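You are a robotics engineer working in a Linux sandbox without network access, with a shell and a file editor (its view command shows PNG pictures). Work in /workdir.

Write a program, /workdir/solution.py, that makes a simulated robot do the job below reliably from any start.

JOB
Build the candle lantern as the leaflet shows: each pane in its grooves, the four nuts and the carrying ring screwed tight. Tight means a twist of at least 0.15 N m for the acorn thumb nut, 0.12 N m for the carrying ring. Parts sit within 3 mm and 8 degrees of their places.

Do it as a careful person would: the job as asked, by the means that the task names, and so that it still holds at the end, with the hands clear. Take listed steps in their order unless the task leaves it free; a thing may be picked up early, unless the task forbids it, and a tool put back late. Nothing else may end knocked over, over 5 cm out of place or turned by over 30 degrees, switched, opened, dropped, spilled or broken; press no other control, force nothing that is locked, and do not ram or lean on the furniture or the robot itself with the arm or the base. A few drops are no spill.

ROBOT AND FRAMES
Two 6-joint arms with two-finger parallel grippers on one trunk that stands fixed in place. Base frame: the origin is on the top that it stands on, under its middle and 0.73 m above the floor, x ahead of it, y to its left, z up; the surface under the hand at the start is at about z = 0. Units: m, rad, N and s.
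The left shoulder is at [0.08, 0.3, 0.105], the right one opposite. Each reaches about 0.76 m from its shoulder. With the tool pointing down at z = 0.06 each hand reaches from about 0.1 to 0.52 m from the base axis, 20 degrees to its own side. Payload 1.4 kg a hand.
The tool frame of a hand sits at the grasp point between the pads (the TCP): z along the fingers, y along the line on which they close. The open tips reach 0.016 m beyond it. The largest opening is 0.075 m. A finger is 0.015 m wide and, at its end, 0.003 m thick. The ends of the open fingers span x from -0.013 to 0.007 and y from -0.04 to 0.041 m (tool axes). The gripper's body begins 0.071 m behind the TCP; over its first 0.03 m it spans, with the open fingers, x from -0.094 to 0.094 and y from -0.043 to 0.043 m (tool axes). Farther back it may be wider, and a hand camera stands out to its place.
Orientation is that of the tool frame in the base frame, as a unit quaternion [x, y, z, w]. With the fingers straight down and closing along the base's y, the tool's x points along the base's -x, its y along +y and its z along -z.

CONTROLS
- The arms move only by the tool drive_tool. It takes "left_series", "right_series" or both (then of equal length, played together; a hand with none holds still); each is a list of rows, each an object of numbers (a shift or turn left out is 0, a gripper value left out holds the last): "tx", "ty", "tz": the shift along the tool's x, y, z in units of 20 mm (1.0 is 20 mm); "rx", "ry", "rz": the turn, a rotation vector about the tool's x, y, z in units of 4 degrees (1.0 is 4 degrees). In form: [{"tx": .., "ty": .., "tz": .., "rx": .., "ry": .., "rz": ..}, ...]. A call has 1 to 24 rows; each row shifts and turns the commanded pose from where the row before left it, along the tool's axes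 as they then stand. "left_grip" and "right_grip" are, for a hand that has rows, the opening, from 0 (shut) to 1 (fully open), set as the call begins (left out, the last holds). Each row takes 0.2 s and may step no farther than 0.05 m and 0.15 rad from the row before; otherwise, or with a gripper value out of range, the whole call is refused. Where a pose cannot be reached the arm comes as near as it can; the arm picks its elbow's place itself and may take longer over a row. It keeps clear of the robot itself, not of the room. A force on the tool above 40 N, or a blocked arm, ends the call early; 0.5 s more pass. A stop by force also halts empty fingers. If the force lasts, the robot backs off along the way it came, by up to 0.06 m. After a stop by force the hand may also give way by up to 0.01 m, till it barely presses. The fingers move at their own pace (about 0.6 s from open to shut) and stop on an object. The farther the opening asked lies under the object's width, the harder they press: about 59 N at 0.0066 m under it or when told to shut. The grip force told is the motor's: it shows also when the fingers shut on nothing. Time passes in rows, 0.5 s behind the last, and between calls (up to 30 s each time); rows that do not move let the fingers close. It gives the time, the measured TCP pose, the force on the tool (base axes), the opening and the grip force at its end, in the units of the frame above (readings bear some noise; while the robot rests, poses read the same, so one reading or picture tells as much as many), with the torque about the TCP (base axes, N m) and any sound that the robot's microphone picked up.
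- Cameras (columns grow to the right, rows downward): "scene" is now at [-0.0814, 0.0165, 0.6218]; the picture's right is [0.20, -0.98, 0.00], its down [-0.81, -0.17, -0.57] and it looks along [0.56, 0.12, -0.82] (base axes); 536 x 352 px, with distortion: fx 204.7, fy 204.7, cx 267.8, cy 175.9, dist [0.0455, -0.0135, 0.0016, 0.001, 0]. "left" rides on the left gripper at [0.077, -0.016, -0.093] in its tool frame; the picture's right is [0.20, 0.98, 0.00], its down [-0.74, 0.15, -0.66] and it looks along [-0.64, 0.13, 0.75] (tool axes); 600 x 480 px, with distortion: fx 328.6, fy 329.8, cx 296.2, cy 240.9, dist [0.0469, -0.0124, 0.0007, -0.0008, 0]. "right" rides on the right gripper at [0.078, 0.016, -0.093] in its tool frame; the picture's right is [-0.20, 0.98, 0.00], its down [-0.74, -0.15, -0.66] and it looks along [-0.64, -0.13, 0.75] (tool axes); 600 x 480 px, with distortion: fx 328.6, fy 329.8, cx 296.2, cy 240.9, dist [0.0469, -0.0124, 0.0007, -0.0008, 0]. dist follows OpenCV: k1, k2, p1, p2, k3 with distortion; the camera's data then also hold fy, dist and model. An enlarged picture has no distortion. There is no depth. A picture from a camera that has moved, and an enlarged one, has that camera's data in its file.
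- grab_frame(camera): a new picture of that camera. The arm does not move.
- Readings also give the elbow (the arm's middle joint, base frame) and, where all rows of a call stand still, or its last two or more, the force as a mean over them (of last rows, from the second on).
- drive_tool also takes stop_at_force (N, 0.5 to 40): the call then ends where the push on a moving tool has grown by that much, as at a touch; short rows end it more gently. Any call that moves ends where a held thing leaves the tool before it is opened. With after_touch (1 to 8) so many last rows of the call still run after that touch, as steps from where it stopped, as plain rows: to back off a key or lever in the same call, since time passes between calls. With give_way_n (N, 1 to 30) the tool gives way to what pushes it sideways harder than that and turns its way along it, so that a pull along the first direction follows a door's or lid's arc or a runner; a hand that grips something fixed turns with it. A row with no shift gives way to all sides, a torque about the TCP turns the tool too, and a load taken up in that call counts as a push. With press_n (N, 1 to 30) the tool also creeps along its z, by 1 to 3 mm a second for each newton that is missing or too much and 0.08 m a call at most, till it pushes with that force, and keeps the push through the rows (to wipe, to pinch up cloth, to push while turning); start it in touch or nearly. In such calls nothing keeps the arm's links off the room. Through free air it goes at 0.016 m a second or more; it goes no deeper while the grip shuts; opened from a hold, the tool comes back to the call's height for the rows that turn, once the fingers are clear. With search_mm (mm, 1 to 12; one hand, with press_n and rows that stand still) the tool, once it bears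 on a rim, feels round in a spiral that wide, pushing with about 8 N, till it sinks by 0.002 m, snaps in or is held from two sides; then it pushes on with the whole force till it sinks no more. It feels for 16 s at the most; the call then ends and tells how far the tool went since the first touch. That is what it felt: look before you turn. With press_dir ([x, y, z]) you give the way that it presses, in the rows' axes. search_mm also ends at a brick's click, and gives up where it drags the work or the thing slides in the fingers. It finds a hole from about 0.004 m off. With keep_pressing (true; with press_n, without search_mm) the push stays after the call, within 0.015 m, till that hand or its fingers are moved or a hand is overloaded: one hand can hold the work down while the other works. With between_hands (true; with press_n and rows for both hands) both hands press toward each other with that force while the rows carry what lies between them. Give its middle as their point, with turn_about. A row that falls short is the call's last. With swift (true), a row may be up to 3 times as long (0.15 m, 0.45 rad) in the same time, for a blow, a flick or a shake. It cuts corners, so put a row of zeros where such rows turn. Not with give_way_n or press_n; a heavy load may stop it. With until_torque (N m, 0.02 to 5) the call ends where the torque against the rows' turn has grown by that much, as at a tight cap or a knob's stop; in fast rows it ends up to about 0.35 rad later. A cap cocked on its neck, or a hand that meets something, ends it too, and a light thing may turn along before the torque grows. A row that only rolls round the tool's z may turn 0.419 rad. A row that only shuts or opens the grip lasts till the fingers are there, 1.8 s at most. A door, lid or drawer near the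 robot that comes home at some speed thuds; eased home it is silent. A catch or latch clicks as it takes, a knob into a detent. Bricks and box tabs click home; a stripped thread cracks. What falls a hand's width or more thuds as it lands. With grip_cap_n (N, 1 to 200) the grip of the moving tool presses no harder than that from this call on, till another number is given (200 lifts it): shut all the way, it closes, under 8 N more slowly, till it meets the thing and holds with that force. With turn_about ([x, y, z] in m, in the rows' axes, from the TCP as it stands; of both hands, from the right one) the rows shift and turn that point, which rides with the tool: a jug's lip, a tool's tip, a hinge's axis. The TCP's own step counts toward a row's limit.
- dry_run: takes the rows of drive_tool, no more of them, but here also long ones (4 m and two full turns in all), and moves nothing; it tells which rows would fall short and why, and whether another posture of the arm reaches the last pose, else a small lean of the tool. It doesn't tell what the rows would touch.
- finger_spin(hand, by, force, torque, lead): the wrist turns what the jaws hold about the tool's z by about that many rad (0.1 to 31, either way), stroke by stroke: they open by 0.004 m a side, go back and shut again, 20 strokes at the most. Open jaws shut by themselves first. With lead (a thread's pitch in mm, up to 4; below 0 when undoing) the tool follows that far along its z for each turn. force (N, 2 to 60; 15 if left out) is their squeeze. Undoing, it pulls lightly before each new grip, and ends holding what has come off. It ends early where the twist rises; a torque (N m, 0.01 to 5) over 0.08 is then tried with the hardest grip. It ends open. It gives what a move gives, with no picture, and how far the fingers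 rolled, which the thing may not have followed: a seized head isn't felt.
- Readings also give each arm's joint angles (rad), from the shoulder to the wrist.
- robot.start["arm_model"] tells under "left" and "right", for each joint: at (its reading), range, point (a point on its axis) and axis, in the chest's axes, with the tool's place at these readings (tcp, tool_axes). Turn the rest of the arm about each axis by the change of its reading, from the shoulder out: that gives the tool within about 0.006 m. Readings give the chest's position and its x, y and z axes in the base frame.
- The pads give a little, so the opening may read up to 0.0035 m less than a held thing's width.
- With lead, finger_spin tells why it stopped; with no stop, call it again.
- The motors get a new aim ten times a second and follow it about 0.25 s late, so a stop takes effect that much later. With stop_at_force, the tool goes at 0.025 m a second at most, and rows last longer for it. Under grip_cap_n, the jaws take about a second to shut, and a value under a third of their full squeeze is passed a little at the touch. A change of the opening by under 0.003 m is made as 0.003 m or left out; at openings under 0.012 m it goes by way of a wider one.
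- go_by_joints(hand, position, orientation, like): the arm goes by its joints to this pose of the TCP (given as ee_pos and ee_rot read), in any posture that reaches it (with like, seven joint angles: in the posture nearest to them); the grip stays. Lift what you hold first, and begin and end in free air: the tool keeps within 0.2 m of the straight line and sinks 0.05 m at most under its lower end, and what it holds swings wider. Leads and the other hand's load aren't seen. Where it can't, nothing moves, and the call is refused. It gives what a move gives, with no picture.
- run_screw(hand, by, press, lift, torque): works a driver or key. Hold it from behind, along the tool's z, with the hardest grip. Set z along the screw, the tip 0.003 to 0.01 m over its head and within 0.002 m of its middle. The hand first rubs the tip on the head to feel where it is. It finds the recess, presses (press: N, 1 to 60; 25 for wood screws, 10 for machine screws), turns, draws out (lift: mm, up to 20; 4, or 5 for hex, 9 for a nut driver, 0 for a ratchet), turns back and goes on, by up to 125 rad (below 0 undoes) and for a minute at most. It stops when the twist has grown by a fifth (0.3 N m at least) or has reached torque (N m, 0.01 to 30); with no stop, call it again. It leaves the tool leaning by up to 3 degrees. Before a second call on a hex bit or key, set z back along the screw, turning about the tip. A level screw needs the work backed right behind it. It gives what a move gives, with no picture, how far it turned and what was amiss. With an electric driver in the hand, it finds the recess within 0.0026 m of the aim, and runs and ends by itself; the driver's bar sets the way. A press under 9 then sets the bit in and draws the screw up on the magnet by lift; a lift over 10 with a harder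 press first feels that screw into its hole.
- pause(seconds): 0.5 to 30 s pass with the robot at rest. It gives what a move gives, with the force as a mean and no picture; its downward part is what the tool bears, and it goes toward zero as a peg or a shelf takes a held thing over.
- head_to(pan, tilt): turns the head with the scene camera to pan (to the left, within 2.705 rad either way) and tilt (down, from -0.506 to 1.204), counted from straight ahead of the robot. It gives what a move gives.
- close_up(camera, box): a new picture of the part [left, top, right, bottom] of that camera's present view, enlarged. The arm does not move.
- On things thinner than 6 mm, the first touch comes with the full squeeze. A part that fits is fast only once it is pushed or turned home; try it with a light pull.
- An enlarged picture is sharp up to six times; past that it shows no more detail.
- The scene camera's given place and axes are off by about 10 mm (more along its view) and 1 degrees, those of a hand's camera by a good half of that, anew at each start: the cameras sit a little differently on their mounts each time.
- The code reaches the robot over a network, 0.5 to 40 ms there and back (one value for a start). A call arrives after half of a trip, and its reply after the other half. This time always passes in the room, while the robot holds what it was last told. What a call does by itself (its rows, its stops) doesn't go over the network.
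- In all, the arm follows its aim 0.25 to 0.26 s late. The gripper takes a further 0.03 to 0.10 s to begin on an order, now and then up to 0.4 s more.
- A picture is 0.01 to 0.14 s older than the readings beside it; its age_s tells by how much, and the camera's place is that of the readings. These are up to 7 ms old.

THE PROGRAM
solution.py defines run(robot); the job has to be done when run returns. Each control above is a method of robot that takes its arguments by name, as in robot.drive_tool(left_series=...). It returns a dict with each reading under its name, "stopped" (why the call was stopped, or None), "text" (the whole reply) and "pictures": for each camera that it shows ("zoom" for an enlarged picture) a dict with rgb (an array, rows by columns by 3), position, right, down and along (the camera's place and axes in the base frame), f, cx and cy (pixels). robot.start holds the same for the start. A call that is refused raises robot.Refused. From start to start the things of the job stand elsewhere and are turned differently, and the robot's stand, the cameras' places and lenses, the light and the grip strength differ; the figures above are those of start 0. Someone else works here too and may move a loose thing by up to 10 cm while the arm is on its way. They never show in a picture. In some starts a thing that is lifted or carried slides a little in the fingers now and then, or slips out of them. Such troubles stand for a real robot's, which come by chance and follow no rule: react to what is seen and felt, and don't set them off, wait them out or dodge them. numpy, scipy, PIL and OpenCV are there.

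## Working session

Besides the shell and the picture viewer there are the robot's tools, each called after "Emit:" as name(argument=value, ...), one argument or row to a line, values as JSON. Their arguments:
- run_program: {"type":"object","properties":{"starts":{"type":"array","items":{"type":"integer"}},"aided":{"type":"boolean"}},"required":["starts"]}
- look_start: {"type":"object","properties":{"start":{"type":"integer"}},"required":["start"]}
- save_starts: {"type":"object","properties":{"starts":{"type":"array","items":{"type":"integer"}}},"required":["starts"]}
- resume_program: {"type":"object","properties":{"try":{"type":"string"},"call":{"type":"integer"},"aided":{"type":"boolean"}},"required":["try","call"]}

Start 0 reads:
clock: 0.0
left_ee_pos: [0.3974, 0.2978, 0.1314]
left_ee_rot: [-0.001, 1.0, -0.002, -0.001]
left_ft_force: [-1.0, -0.6, 0.5]
left_ft_torque: [0.02, -0.02, 0.05]
left_finger_gap: 0.075
left_finger_force: 0.1
left_joint angles: [0.003, 0.435, 0.0, 1.269, 1.44, 1.567, 0.007]
left_elbow: [0.1911, 0.299, 0.3451]
right_ee_pos: [0.3988, -0.2979, 0.1308]
right_ee_rot: [0.001, 1.0, 0.002, 0.002]
right_ft_force: [0.3, -0.1, -0.4]
right_ft_torque: [0.02, 0.03, -0.03]
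right_finger_gap: 0.075
right_finger_force: 0.1
right_joint angles: [0.003, 0.435, 0.0, 1.271, 1.433, 1.567, 0.005]
right_elbow: [0.1909, -0.2989, 0.3448]
chest position: [0.0001, -0.0001, 0.1049]
chest axes: [[1.0, 0.0, 0.0], [0.0, 1.0, 0.0], [0.0, 0.0, 1.0]]
head pan, tilt: [0.206, 0.965]
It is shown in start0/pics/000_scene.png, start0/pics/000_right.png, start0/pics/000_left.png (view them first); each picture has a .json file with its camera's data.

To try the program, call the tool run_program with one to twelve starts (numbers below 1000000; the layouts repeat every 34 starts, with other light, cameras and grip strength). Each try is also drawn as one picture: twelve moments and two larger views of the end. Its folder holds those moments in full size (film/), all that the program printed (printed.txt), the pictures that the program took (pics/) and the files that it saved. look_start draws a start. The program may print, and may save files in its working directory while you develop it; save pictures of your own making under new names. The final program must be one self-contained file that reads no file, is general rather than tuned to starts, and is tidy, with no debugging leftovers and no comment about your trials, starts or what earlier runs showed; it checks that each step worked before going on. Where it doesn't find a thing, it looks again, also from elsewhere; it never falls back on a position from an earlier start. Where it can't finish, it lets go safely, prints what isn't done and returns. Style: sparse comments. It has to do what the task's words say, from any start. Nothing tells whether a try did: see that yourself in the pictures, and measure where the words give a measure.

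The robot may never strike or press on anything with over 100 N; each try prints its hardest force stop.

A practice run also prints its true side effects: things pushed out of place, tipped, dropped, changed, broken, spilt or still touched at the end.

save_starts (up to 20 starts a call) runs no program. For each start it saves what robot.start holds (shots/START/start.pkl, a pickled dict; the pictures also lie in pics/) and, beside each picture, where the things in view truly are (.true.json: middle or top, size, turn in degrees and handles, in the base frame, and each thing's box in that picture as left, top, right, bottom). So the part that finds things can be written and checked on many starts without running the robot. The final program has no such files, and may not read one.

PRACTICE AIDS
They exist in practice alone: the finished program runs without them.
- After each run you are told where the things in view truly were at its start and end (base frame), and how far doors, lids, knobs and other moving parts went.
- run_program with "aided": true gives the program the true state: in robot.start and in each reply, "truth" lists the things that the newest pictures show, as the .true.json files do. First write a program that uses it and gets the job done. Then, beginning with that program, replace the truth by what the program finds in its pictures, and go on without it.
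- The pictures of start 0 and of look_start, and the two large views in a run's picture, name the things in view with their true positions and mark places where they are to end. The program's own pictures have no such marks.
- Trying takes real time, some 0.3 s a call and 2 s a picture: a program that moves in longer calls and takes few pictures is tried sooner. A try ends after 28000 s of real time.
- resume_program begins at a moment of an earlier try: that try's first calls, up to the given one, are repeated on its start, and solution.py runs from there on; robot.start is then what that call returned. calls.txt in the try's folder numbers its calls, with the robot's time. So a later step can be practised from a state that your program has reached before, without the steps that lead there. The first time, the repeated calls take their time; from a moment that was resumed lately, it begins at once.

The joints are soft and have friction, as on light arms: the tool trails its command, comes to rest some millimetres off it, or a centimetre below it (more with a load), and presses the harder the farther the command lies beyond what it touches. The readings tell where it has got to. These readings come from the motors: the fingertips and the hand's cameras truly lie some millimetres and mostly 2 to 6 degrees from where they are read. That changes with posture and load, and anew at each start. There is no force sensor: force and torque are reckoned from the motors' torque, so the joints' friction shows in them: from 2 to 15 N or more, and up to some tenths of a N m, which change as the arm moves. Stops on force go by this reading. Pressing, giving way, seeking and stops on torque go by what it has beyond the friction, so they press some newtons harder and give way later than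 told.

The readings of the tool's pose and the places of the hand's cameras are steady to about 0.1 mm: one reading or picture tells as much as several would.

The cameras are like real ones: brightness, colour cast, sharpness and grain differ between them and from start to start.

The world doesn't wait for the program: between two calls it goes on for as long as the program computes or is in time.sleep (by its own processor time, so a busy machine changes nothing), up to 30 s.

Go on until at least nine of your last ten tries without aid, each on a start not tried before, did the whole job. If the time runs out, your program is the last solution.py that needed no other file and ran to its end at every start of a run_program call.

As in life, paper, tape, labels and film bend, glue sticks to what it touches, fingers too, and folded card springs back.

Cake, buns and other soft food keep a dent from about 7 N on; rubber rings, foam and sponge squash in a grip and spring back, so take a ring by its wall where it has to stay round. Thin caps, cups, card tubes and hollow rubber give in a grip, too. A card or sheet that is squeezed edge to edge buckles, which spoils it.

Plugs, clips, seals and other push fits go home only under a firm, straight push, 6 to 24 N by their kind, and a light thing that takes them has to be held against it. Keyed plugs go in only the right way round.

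```bash
cd /workdir; ls -laR . | head -50; cat start0/pics/*.json; nproc; free -g; python3 -c "import cv2, scipy, numpy; print(cv2.__version__, scipy.__version__, numpy.__version__)"; pip list 2>/dev/null
```

```text
.:
total 16
drwxr-xr-x  4 agent agent 4096 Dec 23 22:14 .
drwxr-xr-x 22 root  root  4096 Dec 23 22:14 ..
drwxr-xr-x  2 agent agent 4096 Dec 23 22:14 pics
drwxr-xr-x  3 agent agent 4096 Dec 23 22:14 start0

./pics:
total 8
drwxr-xr-x 2 agent agent 4096 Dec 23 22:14 .
drwxr-xr-x 4 agent agent 4096 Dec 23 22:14 ..

./start0:
total 12
drwxr-xr-x 3 agent agent 4096 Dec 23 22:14 .
drwxr-xr-x 4 agent agent 4096 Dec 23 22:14 ..
drwxr-xr-x 2 agent agent 4096 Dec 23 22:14 pics

./start0/pics:
total 1008
drwxr-xr-x 2 agent agent   4096 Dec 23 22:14 .
drwxr-xr-x 3 agent agent   4096 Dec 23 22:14 ..
-rw-r--r-- 1 agent agent    276 Jan  1  1970 000_left.json
-rw-r--r-- 1 agent agent 334683 Jan  1  1970 000_left.png
-rw-r--r-- 1 agent agent    279 Jan  1  1970 000_right.json
-rw-r--r-- 1 agent agent 350723 Jan  1  1970 000_right.png
-rw-r--r-- 1 agent agent    275 Jan  1  1970 000_scene.json
-rw-r--r-- 1 agent agent 322376 Jan  1  1970 000_scene.png
{"position": [0.32, 0.2814, 0.2253], "right": [-0.2052, 0.9788, -0.0021], "down": [0.7389, 0.1564, 0.6555], "along": [0.6418, 0.1329, -0.7553], "f": 328.6, "cx": 296.2, "cy": 240.9, "fy": 329.8, "dist": [0.0469, -0.0124, 0.0007, -0.0008, 0], "model": "radial", "age_s": 0.044}{"position": [0.3203, -0.2816, 0.2234], "right": [0.2044, 0.9789, 0.0042], "down": [0.7358, -0.1565, 0.6589], "along": [0.6456, -0.1316, -0.7523], "f": 328.6, "cx": 296.2, "cy": 240.9, "fy": 329.8, "dist": [0.0469, -0.0124, 0.0007, -0.0008, 0], "model": "radial", "age_s": 0.048}{"position": [-0.0814, 0.0165, 0.6218], "right": [0.2043, -0.9789, 0.0], "down":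 [-0.8051, -0.168, -0.5689], "along": [0.5569, 0.1162, -0.8224], "f": 204.7, "cx": 267.8, "cy": 175.9, "fy": 204.7, "dist": [0.0455, -0.0135, 0.0016, 0.001, 0], "model": "radial", "age_s": 0.037}2
               total        used        free      shared  buff/cache   available
Mem:               3           0           3           0           0           3
Swap:              0           0           0
4.12.0 1.16.1 2.3.5
```

View /workdir/start0/pics/000_scene.png

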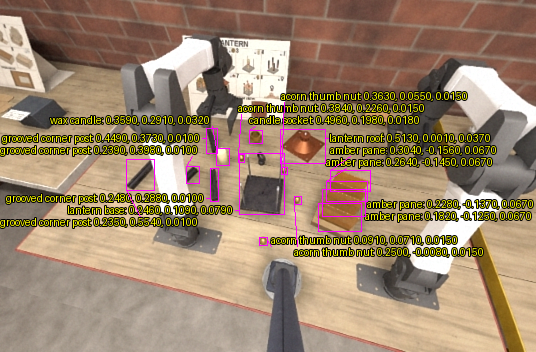

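View /workdir/start0/pics/000_right.png

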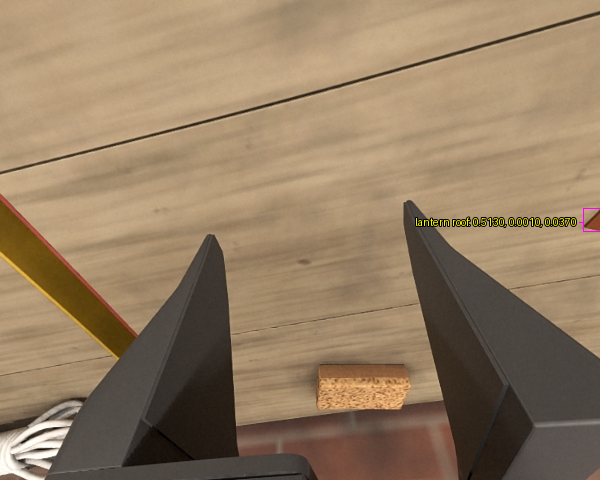

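View /workdir/start0/pics/000_left.png

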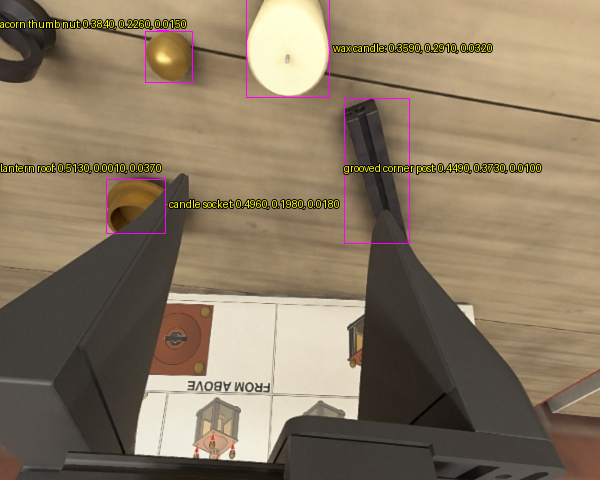

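```bash
cd /workdir; cat > solution.py <<'EOF'
import numpy as np, pickle
from PIL import Image
def run(robot):
    s=robot.start
    print({k:(v if k not in('pictures',) else list(v)) for k,v in s.items()})
    print([m for m in dir(robot)])
    r=robot.close_up(camera='scene',box=[190,25,300,125])
    print({k:(v if k not in('pictures',) else {c:{a:(b if a!='rgb' else b.shape) for a,b in p.items()} for c,p in v.items()}) for k,v in r.items()})
    r=robot.close_up(camera='scene',box=[230,120,330,220])
    r=robot.close_up(camera='scene',box=[300,150,390,240])
    r=robot.head_to(pan=0.3,tilt=0.5)
    r=robot.close_up(camera='scene',box=[200,100,340,230])
EOF
```

```text
(no output)
```

Emit:
run_program(
  starts=[0],
  aided=true,
)

```text
start 0: the program ran to its end; ended at 1 s after 5 calls; force stops 0; side effects: none; picture: runs/001_start0/film.png
truly, at the start (base frame, m): lantern base middle [0.246, 0.109, 0.079], turned 95.0 degrees; candle socket middle [0.496, 0.198, 0.018], turned -89.0 degrees; wax candle middle [0.359, 0.291, 0.032], turned 129.0 degrees; grooved corner post middle [0.248, 0.288, 0.01], turned -66.0 degrees; amber pane middle [0.182, -0.125, 0.067], turned -104.0 degrees; grooved corner post middle [0.449, 0.373, 0.01], turned -59.0 degrees; amber pane middle [0.228, -0.137, 0.067], turned -104.0 degrees; grooved corner post middle [0.239, 0.398, 0.01], turned -110.0 degrees; amber pane middle [0.264, -0.145, 0.067], turned -104.0 degrees; grooved corner post middle [0.235, 0.554, 0.01], turned -99.0 degrees; amber pane middle [0.304, -0.156, 0.067], turned -104.0 degrees; lantern roof middle [0.513, 0.001, 0.037], turned 63.0 degrees; acorn thumb nut middle [0.091, 0.071, 0.015], turned 15.0 degrees; acorn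 thumb nut middle [0.25, -0.008, 0.015], turned -25.0 degrees; acorn thumb nut middle [0.384, 0.226, 0.015], turned -138.0 degrees; acorn thumb nut middle [0.363, 0.055, 0.015], turned -9.0 degrees
truly, at the end (base frame, m): lantern base middle [0.246, 0.109, 0.079], turned 95.0 degrees; candle socket middle [0.496, 0.198, 0.018], turned -89.0 degrees; wax candle middle [0.359, 0.291, 0.032], turned 129.0 degrees; grooved corner post middle [0.248, 0.288, 0.01], turned -66.0 degrees; amber pane middle [0.182, -0.125, 0.067], turned -104.0 degrees; grooved corner post middle [0.449, 0.373, 0.01], turned -59.0 degrees; amber pane middle [0.228, -0.137, 0.067], turned -104.0 degrees; grooved corner post middle [0.239, 0.398, 0.01], turned -110.0 degrees; amber pane middle [0.264, -0.145, 0.067], turned -104.0 degrees; grooved corner post middle [0.235, 0.554, 0.01], turned -99.0 degrees; amber pane middle [0.304, -0.156, 0.067], turned -104.0 degrees; lantern roof middle [0.513, 0.001, 0.037], turned 63.0 degrees; acorn thumb nut middle [0.25, -0.008, 0.015], turned -25.0 degrees; acorn thumb nut middle [0.384, 0.226, 0.015], turned -138.0 degrees; acorn thumb nut middle [0.363, 0.055, 0.015], turned -9.0 degrees; carrying ring middle [0.386, 0.147, 0.029], turned 53.0 degrees
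ilt': 0, 'foot_top_z': [0.0, 0.157]}, {'name': 'candle socket', 'centre': [0.496, 0.198, 0.018], 'size': [0.054, 0.054, 0.036], 'yaw': -89.0, 'tilt': 0, 'foot_top_z': [0.0, 0.036]}, {'name': 'wax candle', 'centre': [0.359, 0.291, 0.032], 'size': [0.035, 0.035, 0.064], 'yaw': 129.0, 'tilt': 0, 'foot_top_z': [0.0, 0.064]}, {'name': 'grooved corner post', 'centre': [0.248, 0.288, 0.01], 'size': [0.02, 0.02, 0.125], 'yaw': -66.0, 'tilt': 90, 'foot_top_z': [0.0, 0.02]}, {'name': 'amber pane', 'centre': [0.182, -0.125, 0.067], 'size': [0.093, 0.003, 0.123], 'yaw': -104.0, 'tilt': 3, 'foot_top_z': [0.006, 0.129]}, {'name': 'grooved corner post', 'centre': [0.449, 0.373, 0.01], 'size': [0.02, 0.02, 0.125], 'yaw': -59.0, 'tilt': 90, 'foot_top_z': [0.0, 0.02]}, {'name': 'amber pane', 'centre': [0.228, -0.137, 0.067], 'size': [0.093, 0.003, 0.123], 'yaw': -104.0, 'tilt': 3, 'foot_top_z': [0.006, 0.129]}, {'name': 'grooved corner post', 'centre': [0.239, 0.398, 0.01], 'size': [0.02, 0.02, 0.125], 'yaw': -110.0, 'tilt': 90, 'foot_top_z': [0.0, 0.02]}, {'name': 'amber pane', 'centre': [0.264, -0.145, 0.067], 'size': [0.093, 0.003, 0.123], 'yaw': -104.0, 'tilt': 3, 'foot_top_z': [0.006, 0.129]}, {'name': 'grooved corner post', 'centre': [0.235, 0.554, 0.01], 'size': [0.02, 0.02, 0.125], 'yaw': -99.0, 'tilt': 90, 'foot_top_z': [0.0, 0.02]}, {'name': 'amber pane', 'centre': [0.304, -0.156, 0.067], 'size': [0.093, 0.003, 0.123], 'yaw': -104.0, 'tilt': 3, 'foot_top_z': [0.006, 0.129]}, {'name': 'lantern roof', 'centre': [0.513, 0.001, 0.037], 'size': [0.132, 0.132, 0.073], 'yaw': 63.0, 'tilt': 0, 'foot_top_z': [0.0, 0.073]}, {'name': 'acorn thumb nut', 'centre': [0.091, 0.071, 0.015], 'size': [0.022, 0.022, 0.029], 'yaw': 15.0, 'tilt': 0, 'foot_top_z': [0.0, 0.029]}, {'name': 'acorn thumb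 nut', 'centre': [0.25, -0.008, 0.015], 'size': [0.022, 0.022, 0.029], 'yaw': -25.0, 'tilt': 0, 'foot_top_z': [0.0, 0.029]}, {'name': 'acorn thumb nut', 'centre': [0.384, 0.226, 0.015], 'size': [0.022, 0.022, 0.029], 'yaw': -138.0, 'tilt': 0, 'foot_top_z': [0.0, 0.029]}, {'name': 'acorn thumb nut', 'centre': [0.363, 0.055, 0.015], 'size': [0.022, 0.022, 0.029], 'yaw': -9.0, 'tilt': 0, 'foot_top_z': [0.0, 0.029]}], 'pictures': {'zoom': {'position': array([-0.0814,  0.0165,  0.6218]), 'right': array([ 0.2043, -0.9789,  0.    ]), 'down': array([-0.8051, -0.168 , -0.5689]), 'along': array([ 0.5569,  0.1162, -0.8224]), 'f': 734.6, 'cx': 348.9, 'cy': 532.4, 'age_s': 0.034, 'rgb': (351, 536, 3)}}}
```

Emit:
save_starts(
  starts=[0,1,2,3,4,5,6,7,8,9,10,11,12,13,14,15,16,17,18,19],
)

```text
shots/0: start.pkl, pics/000_scene.true.json, pics/000_right.true.json, pics/000_left.true.json
shots/1: start.pkl, pics/000_scene.true.json, pics/000_right.true.json, pics/000_left.true.json
shots/2: start.pkl, pics/000_scene.true.json, pics/000_right.true.json, pics/000_left.true.json
shots/3: start.pkl, pics/000_scene.true.json, pics/000_right.true.json, pics/000_left.true.json
shots/4: start.pkl, pics/000_scene.true.json, pics/000_right.true.json, pics/000_left.true.json
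shots/5: start.pkl, pics/000_scene.true.json, pics/000_right.true.json, pics/000_left.true.json
shots/6: start.pkl, pics/000_scene.true.json, pics/000_right.true.json, pics/000_left.true.json
shots/7: start.pkl, pics/000_scene.true.json, pics/000_right.true.json, pics/000_left.true.json
shots/8: start.pkl, pics/000_scene.true.json, pics/000_right.true.json, pics/000_left.true.json
shots/9: start.pkl, pics/000_scene.true.json, pics/000_right.true.json, pics/000_left.true.json
shots/10: start.pkl, pics/000_scene.true.json, pics/000_right.true.json, pics/000_left.true.json
shots/11: start.pkl, pics/000_scene.true.json, pics/000_right.true.json, pics/000_left.true.json
shots/12: start.pkl, pics/000_scene.true.json, pics/000_right.true.json, pics/000_left.true.json
shots/13: start.pkl, pics/000_scene.true.json, pics/000_right.true.json, pics/000_left.true.json
shots/14: start.pkl, pics/000_scene.true.json, pics/000_right.true.json, pics/000_left.true.json
shots/15: start.pkl, pics/000_scene.true.json, pics/000_right.true.json, pics/000_left.true.json
shots/16: start.pkl, pics/000_scene.true.json, pics/000_right.true.json, pics/000_left.true.json
shots/17: start.pkl, pics/000_scene.true.json, pics/000_right.true.json, pics/000_left.true.json
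shots/18: start.pkl, pics/000_scene.true.json, pics/000_right.true.json, pics/000_left.true.json
shots/19: start.pkl, pics/000_scene.true.json, pics/000_right.true.json, pics/000_left.true.json
```

```bash
cd /workdir; ls -R runs/001_start0; cat runs/001_start0/printed.txt | cut -c1-6000; cat runs/001_start0/calls.txt; cat shots/0/pics/000_scene.true.json
```

```text
runs/001_start0:
calls.txt
film
film.png
pics
printed.txt
solution.py

runs/001_start0/film:
00_0s.png
01_0s.png
02_0s.png
03_0s.png
04_0s.png
05_0s.png
06_1s.png
07_1s.png
08_1s.png
09_1s.png
10_1s.png
11_1s.png

runs/001_start0/pics:
000_left.json
000_left.png
000_right.json
000_right.png
000_scene.json
000_scene.png
001_zoom.json
001_zoom.png
002_zoom.json
002_zoom.png
003_zoom.json
003_zoom.png
005_zoom.json
005_zoom.png
{'stopped': None, 'text': 'clock: 0.0\nleft_ee_pos: [0.3974, 0.2978, 0.1314]\nleft_ee_rot: [-0.001, 1.0, -0.002, -0.001]\nleft_ft_force: [-1.0, -0.6, 0.5]\nleft_ft_torque: [0.02, -0.02, 0.05]\nleft_finger_gap: 0.075\nleft_finger_force: 0.1\nleft_joint angles: [0.003, 0.435, 0.0, 1.269, 1.44, 1.567, 0.007]\nleft_elbow: [0.1911, 0.299, 0.3451]\nright_ee_pos: [0.3988, -0.2979, 0.1308]\nright_ee_rot: [0.001, 1.0, 0.002, 0.002]\nright_ft_force: [0.3, -0.1, -0.4]\nright_ft_torque: [0.02, 0.03, -0.03]\nright_finger_gap: 0.075\nright_finger_force: 0.1\nright_joint angles: [0.003, 0.435, 0.0, 1.271, 1.433, 1.567, 0.005]\nright_elbow: [0.1909, -0.2989, 0.3448]\nchest position: [0.0001, -0.0001, 0.1049]\nchest axes: [[1.0, 0.0, 0.0], [0.0, 1.0, 0.0], [0.0, 0.0, 1.0]]\nhead pan, tilt: [0.206, 0.965]', 'clock': 0.0, 'left_ee_pos': [0.3974, 0.2978, 0.1314], 'left_ee_rot': [-0.001, 1.0, -0.002, -0.001], 'left_ft_force': [-1.0, -0.6, 0.5], 'left_ft_torque': [0.02, -0.02, 0.05], 'left_finger_gap': 0.075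, 'left_finger_force': 0.1, 'left_joint angles': [0.003, 0.435, 0.0, 1.269, 1.44, 1.567, 0.007], 'left_elbow': [0.1911, 0.299, 0.3451], 'right_ee_pos': [0.3988, -0.2979, 0.1308], 'right_ee_rot': [0.001, 1.0, 0.002, 0.002], 'right_ft_force': [0.3, -0.1, -0.4], 'right_ft_torque': [0.02, 0.03, -0.03], 'right_finger_gap': 0.075, 'right_finger_force': 0.1, 'right_joint angles': [0.003, 0.435, 0.0, 1.271, 1.433, 1.567, 0.005], 'right_elbow': [0.1909, -0.2989, 0.3448], 'chest position': [0.0001, -0.0001, 0.1049], 'chest axes': [[1.0, 0.0, 0.0], [0.0, 1.0, 0.0], [0.0, 0.0, 1.0]], 'head pan, tilt': [0.206, 0.965], 'truth': [{'name': 'lantern base', 'centre': [0.246, 0.109, 0.079], 'size': [0.132, 0.132, 0.157], 'yaw': 95.0, 'tilt': 0, 'foot_top_z': [0.0, 0.157]}, {'name': 'candle socket', 'centre': [0.496, 0.198, 0.018], 'size': [0.054, 0.054, 0.036], 'yaw': -89.0, 'tilt': 0, 'foot_top_z': [0.0, 0.036]}, {'name': 'wax candle', 'centre': [0.359, 0.291, 0.032], 'size': [0.035, 0.035, 0.064], 'yaw': 129.0, 'tilt': 0, 'foot_top_z': [0.0, 0.064]}, {'name': 'grooved corner post', 'centre': [0.248, 0.288, 0.01], 'size': [0.02, 0.02, 0.125], 'yaw': -66.0, 'tilt': 90, 'foot_top_z': [0.0, 0.02]}, {'name': 'amber pane', 'centre': [0.182, -0.125, 0.067], 'size': [0.093, 0.003, 0.123], 'yaw': -104.0, 'tilt': 3, 'foot_top_z': [0.006, 0.129]}, {'name': 'grooved corner post', 'centre': [0.449, 0.373, 0.01], 'size': [0.02, 0.02, 0.125], 'yaw': -59.0, 'tilt': 90, 'foot_top_z': [0.0, 0.02]}, {'name': 'amber pane', 'centre': [0.228, -0.137, 0.067], 'size': [0.093, 0.003, 0.123], 'yaw': -104.0, 'tilt': 3, 'foot_top_z': [0.006, 0.129]}, {'name': 'grooved corner post', 'centre': [0.239, 0.398, 0.01], 'size': [0.02, 0.02, 0.125], 'yaw': -110.0, 'tilt': 90, 'foot_top_z': [0.0, 0.02]}, {'name': 'amber pane',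 'centre': [0.264, -0.145, 0.067], 'size': [0.093, 0.003, 0.123], 'yaw': -104.0, 'tilt': 3, 'foot_top_z': [0.006, 0.129]}, {'name': 'grooved corner post', 'centre': [0.235, 0.554, 0.01], 'size': [0.02, 0.02, 0.125], 'yaw': -99.0, 'tilt': 90, 'foot_top_z': [0.0, 0.02]}, {'name': 'amber pane', 'centre': [0.304, -0.156, 0.067], 'size': [0.093, 0.003, 0.123], 'yaw': -104.0, 'tilt': 3, 'foot_top_z': [0.006, 0.129]}, {'name': 'lantern roof', 'centre': [0.513, 0.001, 0.037], 'size': [0.132, 0.132, 0.073], 'yaw': 63.0, 'tilt': 0, 'foot_top_z': [0.0, 0.073]}, {'name': 'acorn thumb nut', 'centre': [0.091, 0.071, 0.015], 'size': [0.022, 0.022, 0.029], 'yaw': 15.0, 'tilt': 0, 'foot_top_z': [0.0, 0.029]}, {'name': 'acorn thumb nut', 'centre': [0.25, -0.008, 0.015], 'size': [0.022, 0.022, 0.029], 'yaw': -25.0, 'tilt': 0, 'foot_top_z': [0.0, 0.029]}, {'name': 'acorn thumb nut', 'centre': [0.384, 0.226, 0.015], 'size': [0.022, 0.022, 0.029], 'yaw': -138.0, 'tilt': 0, 'foot_top_z': [0.0, 0.029]}, {'name': 'acorn thumb nut', 'centre': [0.363, 0.055, 0.015], 'size': [0.022, 0.022, 0.029], 'yaw': -9.0, 'tilt': 0, 'foot_top_z': [0.0, 0.029]}], 'pictures': ['scene', 'right', 'left'], 'arm_model': {'left': {'at': [0.00419, 0.43424, 0.0, 1.26868, 1.44042, 1.568, 0.00628], 'range': [[-2.58309, 3.01942], [-1.53589, 2.05949], [0.0, 0.0], [0.03491, 3.05433], [-1.53589, 1.53589], [0.03491, 3.10669], [-2.05949, 2.05949]], 'point': [[0.06, 0.3, -0.0409], [0.08, 0.2999, 0.0], [0.08, 0.2999, 0.0], [0.1911, 0.2994, 0.2395], [0.4418, 0.2984, 0.2668], [0.4812, 0.2982, 0.1927], [0.4416, 0.2983, 0.1575]], 'axis': [[0.0, 0.0, -1.0], [0.0042, 1.0, 0.0], [0.0, 0.0, 0.0], [0.0042, 1.0, 0.0], [0.0042, 1.0, 0.0], [1.0, -0.0042, -0.0017], [0.0017, 0.0027, 1.0]], 'slides': [False, False, False, False, False, False,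 False], 'tcp': [0.3974, 0.2978, 0.0265], 'tool_axes': [[-1.0, -0.0021, 0.0017], [-0.0021, 1.0, -0.0027], [-0.0017, -0.0027, -1.0]]}, 'right': {'at': [0.00401, 0.43424, 0.0, 1.27043, 1.43361, 1.56765, 0.00541], 'range': [[-2.58309, 3.01942], [-1.53589, 2.05949], [0.0, 0.0], [0.03491, 3.05433], [-1.53589, 1.53589], [0.03491, 3.10669], [-2.05949, 2.05949]], 'point': [[0.06, -0.3, -0.0409], [0.08, -0.2999, 0.0], [0.08, -0.2999, 0.0], [0.1911, -0.2995, 0.2395], [0.4419, -0.2985, 0.2663], [0.4816, -0.2983, 0.1924], [0.4422, -0.2984, 0.157]], 'axis': [[0.0, 0.0, 1.0], [-0.004, 1.0, 0.0], [0.0, 0.0, 0.0], [-0.004, 1.0, 0.0], [-0.004, 1.0, 0.0], [-1.0, -0.004, -0.0032], [0.0032, 0.0032, -1.0]], 'slides': [False, False, False, False, False, False, False], 'tcp': [0.3987, -0.2979, 0.0258], 'tool_axes': [[-1.0, 0.0015, -0.0032], [0.0015, 1.0, 0.0032], [0.0032, 0.0032, -1.0]]}}}
['Refused', '__class__', '__delattr__', '__dict__', '__dir__', '__doc__', '__eq__', '__firstlineno__', '__format__', '__ge__', '__getattr__', '__getattribute__', '__getstate__', '__gt__', '__hash__', '__init__', '__init_subclass__', '__le__', '__lt__', '__module__', '__ne__', '__new__', '__reduce__', '__reduce_ex__', '__repr__', '__setattr__', '__sizeof__', '__static_attributes__', '__str__', '__subclasshook__', '__weakref__', '_answer', '_n', 'start']
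{'stopped': None, 'text': '3.59 times; it has an f, cx and cy of its own', '3.59 times; it has an f, cx and cy of its own': '', 'truth': [{'name': 'lantern base', 'centre': [0.246, 0.109, 0.079], 'size': [0.132, 0.132, 0.157], 'yaw': 95.0, 'tilt': 0, 'foot_top_z': [0.0, 0.157]}, {'name': 'candle socket', 'centre': [0.496, 0.198, 0.018], 'size': [0.054, 0.054, 0.036], 'yaw': -89.0, 'tilt': 0, 'foot_top_z': [0.0, 0.036]}, {'name': 'wax candle', 'centre': [0.359, 0.291, 0.032], 'size': [0.035, 0.035, 0.064], 'yaw': 129.0, 'tilt': 0, 'foot_top_z': [0.0, 0.064]}, {'name': 'grooved corner post', 'centre': [0.248, 0.288, 0.01], 'size': [0.02, 0.02, 0.125], 'yaw': -66.0, 'tilt': 90, 'foot_top_z': [0.0, 0.02]}, {'name': 'amber pane', 'centre': [0.182, -0.125, 0.067], 'size': [0.093, 0.003, 0.123], 'yaw': -104.0, 'tilt': 3, 'foot_top_z': [0.006, 0.129]}, {'name': 'grooved corner post', 'centre': [0.449, 0.373, 0.01], 'size': [0.02, 0.02, 0.125], 'yaw': -59.0, 'tilt': 90, 'foot_top_z': [0.0, 0.02]}, {'name': 'amber pane', 'centre': [0.228, -0.137, 0.067], 'size': [0.093, 0.003, 0.123], 'yaw': -104.0, 'tilt': 3, 'foot_top_z': [0.006, 0.129]}, {'name': 'grooved corner post', 'centre': [0.239, 0.398, 0.01], 'size': [0.02, 0.02, 0.125], 'yaw': -110.0, 'tilt': 90, 'foot_top_z': [0.0, 0.02]}, {'name': 'amber pane', 'centre': [0.264, -0.145, 0.067], 'size': [0.093, 0.003, 0.123], 'yaw': -104.0, 'tilt': 3, 'foot_top_z': [0.006, 0.129]}, {'name': 'grooved corner post', 'centre': [0.235, 0.554, 0.01], 'size': [0.02, 0.02, 0.125], 'yaw': -99.0, 'tilt': 90, 'foot_top_z': [0.0, 0.02]}, {'name': 'amber pane', 'centre': [0.304, -0.156, 0.067], 'size': [0.093, 0.003, 0.123], 'yaw': -104.0, 'tilt': 3, 'foot_top_z': [0.006, 0.129]}, {'name': 'lantern roof', 'centre': [0.513, 0.001, 0.037], 'size': [0.132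, 0.132, 0.073], 'yaw': 63.0, 'tilt': 0, 'foot_top_z': [0.0, 0.073]}, {'name': 'acorn thumb nut', 'centre': [0.091, 0.071, 0.015], 'size': [0.022, 0.022, 0.029], 'yaw': 15.0, 'tilt': 0, 'foot_top_z': [0.0, 0.029]}, {'name': 'acorn thumb nut', 'centre': [0.25, -0.008, 0.015], 'size': [0.022, 0.022, 0.029], 'yaw': -25.0, 'tilt': 0, 'foot_top_z': [0.0, 0.029]}, {'name': 'acorn thumb nut', 'centre': [0.384, 0.226, 0.015], 'size': [0.022, 0.022, 0.029], 'yaw': -138.0, 'tilt': 0, 'foot_top_z': [0.0, 0.029]}, {'name': 'acorn thumb nut', 'centre': [0.363, 0.055, 0.015], 'size': [0.022, 0.022, 0.029], 'yaw': -9.0, 'tilt': 0, 'foot_top_z': [0.0, 0.029]}], 'pictures': {'zoom': {'position': array([-0.0814,  0.0165,  0.6218]), 'right': array([ 0.2043, -0.9789,  0.    ]), 'down': array([-0.8051, -0.168 , -0.5689]), 'along': array([ 0.5569,  0.1162, -0.8224]), 'f': 734.6, 'cx': 348.9, 'cy': 532.4, 'age_s': 0.034, 'rgb': (351, 536, 3)}}}
1 0.0 s close_up
2 0.0 s close_up
3 0.0 s close_up
4 1.4 s head_to
5 1.4 s close_up
{"time_s": 0.0, "things": [{"name": "lantern base", "centre": [0.246, 0.109, 0.079], "size": [0.132, 0.132, 0.157], "yaw": 95.0, "tilt": 0, "foot_top_z": [0.0, 0.157], "box": [239, 153, 284, 214]}, {"name": "candle socket", "centre": [0.496, 0.198, 0.018], "size": [0.054, 0.054, 0.036], "yaw": -89.0, "tilt": 0, "foot_top_z": [0.0, 0.036], "box": [249, 130, 262, 143]}, {"name": "wax candle", "centre": [0.359, 0.291, 0.032], "size": [0.035, 0.035, 0.064], "yaw": 129.0, "tilt": 0, "foot_top_z": [0.0, 0.064], "box": [216, 148, 229, 165]}, {"name": "grooved corner post", "centre": [0.248, 0.288, 0.01], "size": [0.02, 0.02, 0.125], "yaw": -66.0, "tilt": 90, "foot_top_z": [0.0, 0.02], "box": [210, 168, 218, 201]}, {"name": "amber pane", "centre": [0.182, -0.125, 0.067], "size":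 [0.093, 0.003, 0.123], "yaw": -104.0, "tilt": 3, "foot_top_z": [0.006, 0.129], "box": [318, 203, 361, 231]}, {"name": "grooved corner post", "centre": [0.449, 0.373, 0.01], "size": [0.02, 0.02, 0.125], "yaw": -59.0, "tilt": 90, "foot_top_z": [0.0, 0.02], "box": [206, 128, 217, 153]}, {"name": "amber pane", "centre": [0.228, -0.137, 0.067], "size": [0.093, 0.003, 0.123], "yaw": -104.0, "tilt": 3, "foot_top_z": [0.006, 0.129], "box": [322, 189, 365, 216]}, {"name": "grooved corner post", "centre": [0.239, 0.398, 0.01], "size": [0.02, 0.02, 0.125], "yaw": -110.0, "tilt": 90, "foot_top_z": [0.0, 0.02], "box": [186, 166, 199, 183]}, {"name": "amber pane", "centre": [0.264, -0.145, 0.067], "size": [0.093, 0.003, 0.123], "yaw": -104.0, "tilt": 3, "foot_top_z": [0.006, 0.129], "box": [326, 181, 367, 201]}, {"name": "grooved corner post", "centre": [0.235, 0.554, 0.01], "size": [0.02, 0.02, 0.125], "yaw": -99.0, "tilt": 90, "foot_top_z": [0.0, 0.02], "box": [126, 159, 154, 190]}, {"name": "amber pane", "centre": [0.304, -0.156, 0.067], "size": [0.093, 0.003, 0.123], "yaw": -104.0, "tilt": 3, "foot_top_z": [0.006, 0.129], "box": [330, 170, 370, 191]}, {"name": "lantern roof", "centre": [0.513, 0.001, 0.037], "size": [0.132, 0.132, 0.073], "yaw": 63.0, "tilt": 0, "foot_top_z": [0.0, 0.073], "box": [280, 129, 325, 163]}, {"name": "acorn thumb nut", "centre": [0.091, 0.071, 0.015], "size": [0.022, 0.022, 0.029], "yaw": 15.0, "tilt": 0, "foot_top_z": [0.0, 0.029], "box": [259, 237, 267, 245]}, {"name": "acorn thumb nut", "centre": [0.25, -0.008, 0.015], "size": [0.022, 0.022, 0.029], "yaw": -25.0, "tilt": 0, "foot_top_z": [0.0, 0.029], "box": [294, 196, 301, 204]}, {"name": "acorn thumb nut", "centre": [0.384, 0.226, 0.015], "size": [0.022, 0.022, 0.029], "yaw": -138.0, "tilt": 0, "foot_top_z":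 [0.0, 0.029], "box": [238, 154, 244, 162]}, {"name": "acorn thumb nut", "centre": [0.363, 0.055, 0.015], "size": [0.022, 0.022, 0.029], "yaw": -9.0, "tilt": 0, "foot_top_z": [0.0, 0.029], "box": [281, 167, 287, 174]}]}
```

View /workdir/runs/001_start0/film.png

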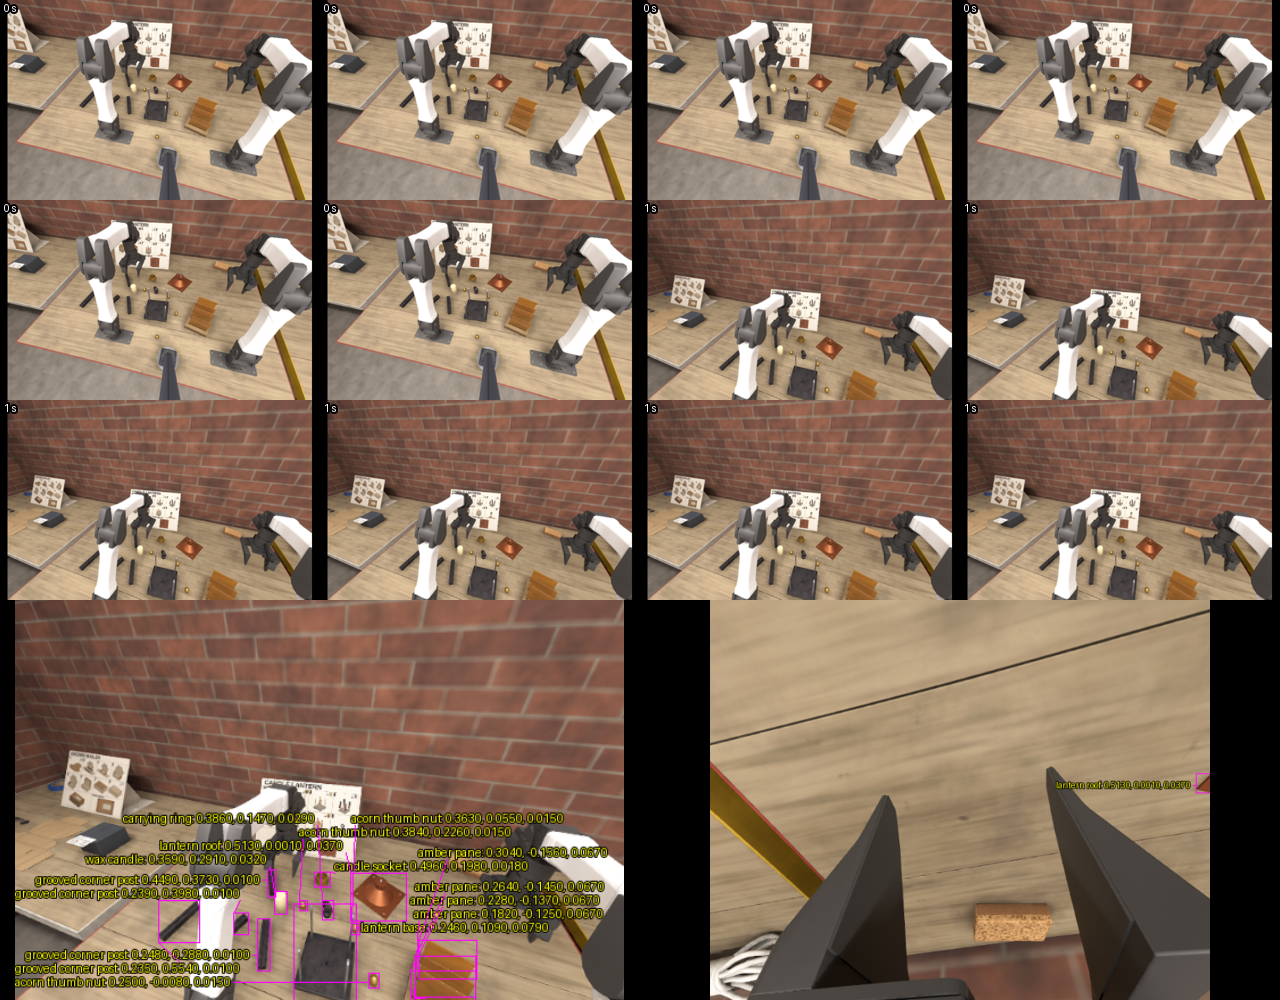

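```bash
cd /workdir; python3 -c "
from PIL import Image
ims=[Image.open(f'runs/001_start0/pics/00{i}_zoom.png') for i in (1,2,3,5)]
print([i.size for i in ims])
W=Image.new('RGB',(1072*3//2,704*3//2))
for k,i in enumerate(ims): W.paste(i.resize((i.width*3//2,i.height*3//2),Image.LANCZOS),((k%2)*804,(k//2)*528))
W.save('/tmp/a.png')"
```

```text
[(536, 351), (536, 351), (536, 351), (536, 351)]
```

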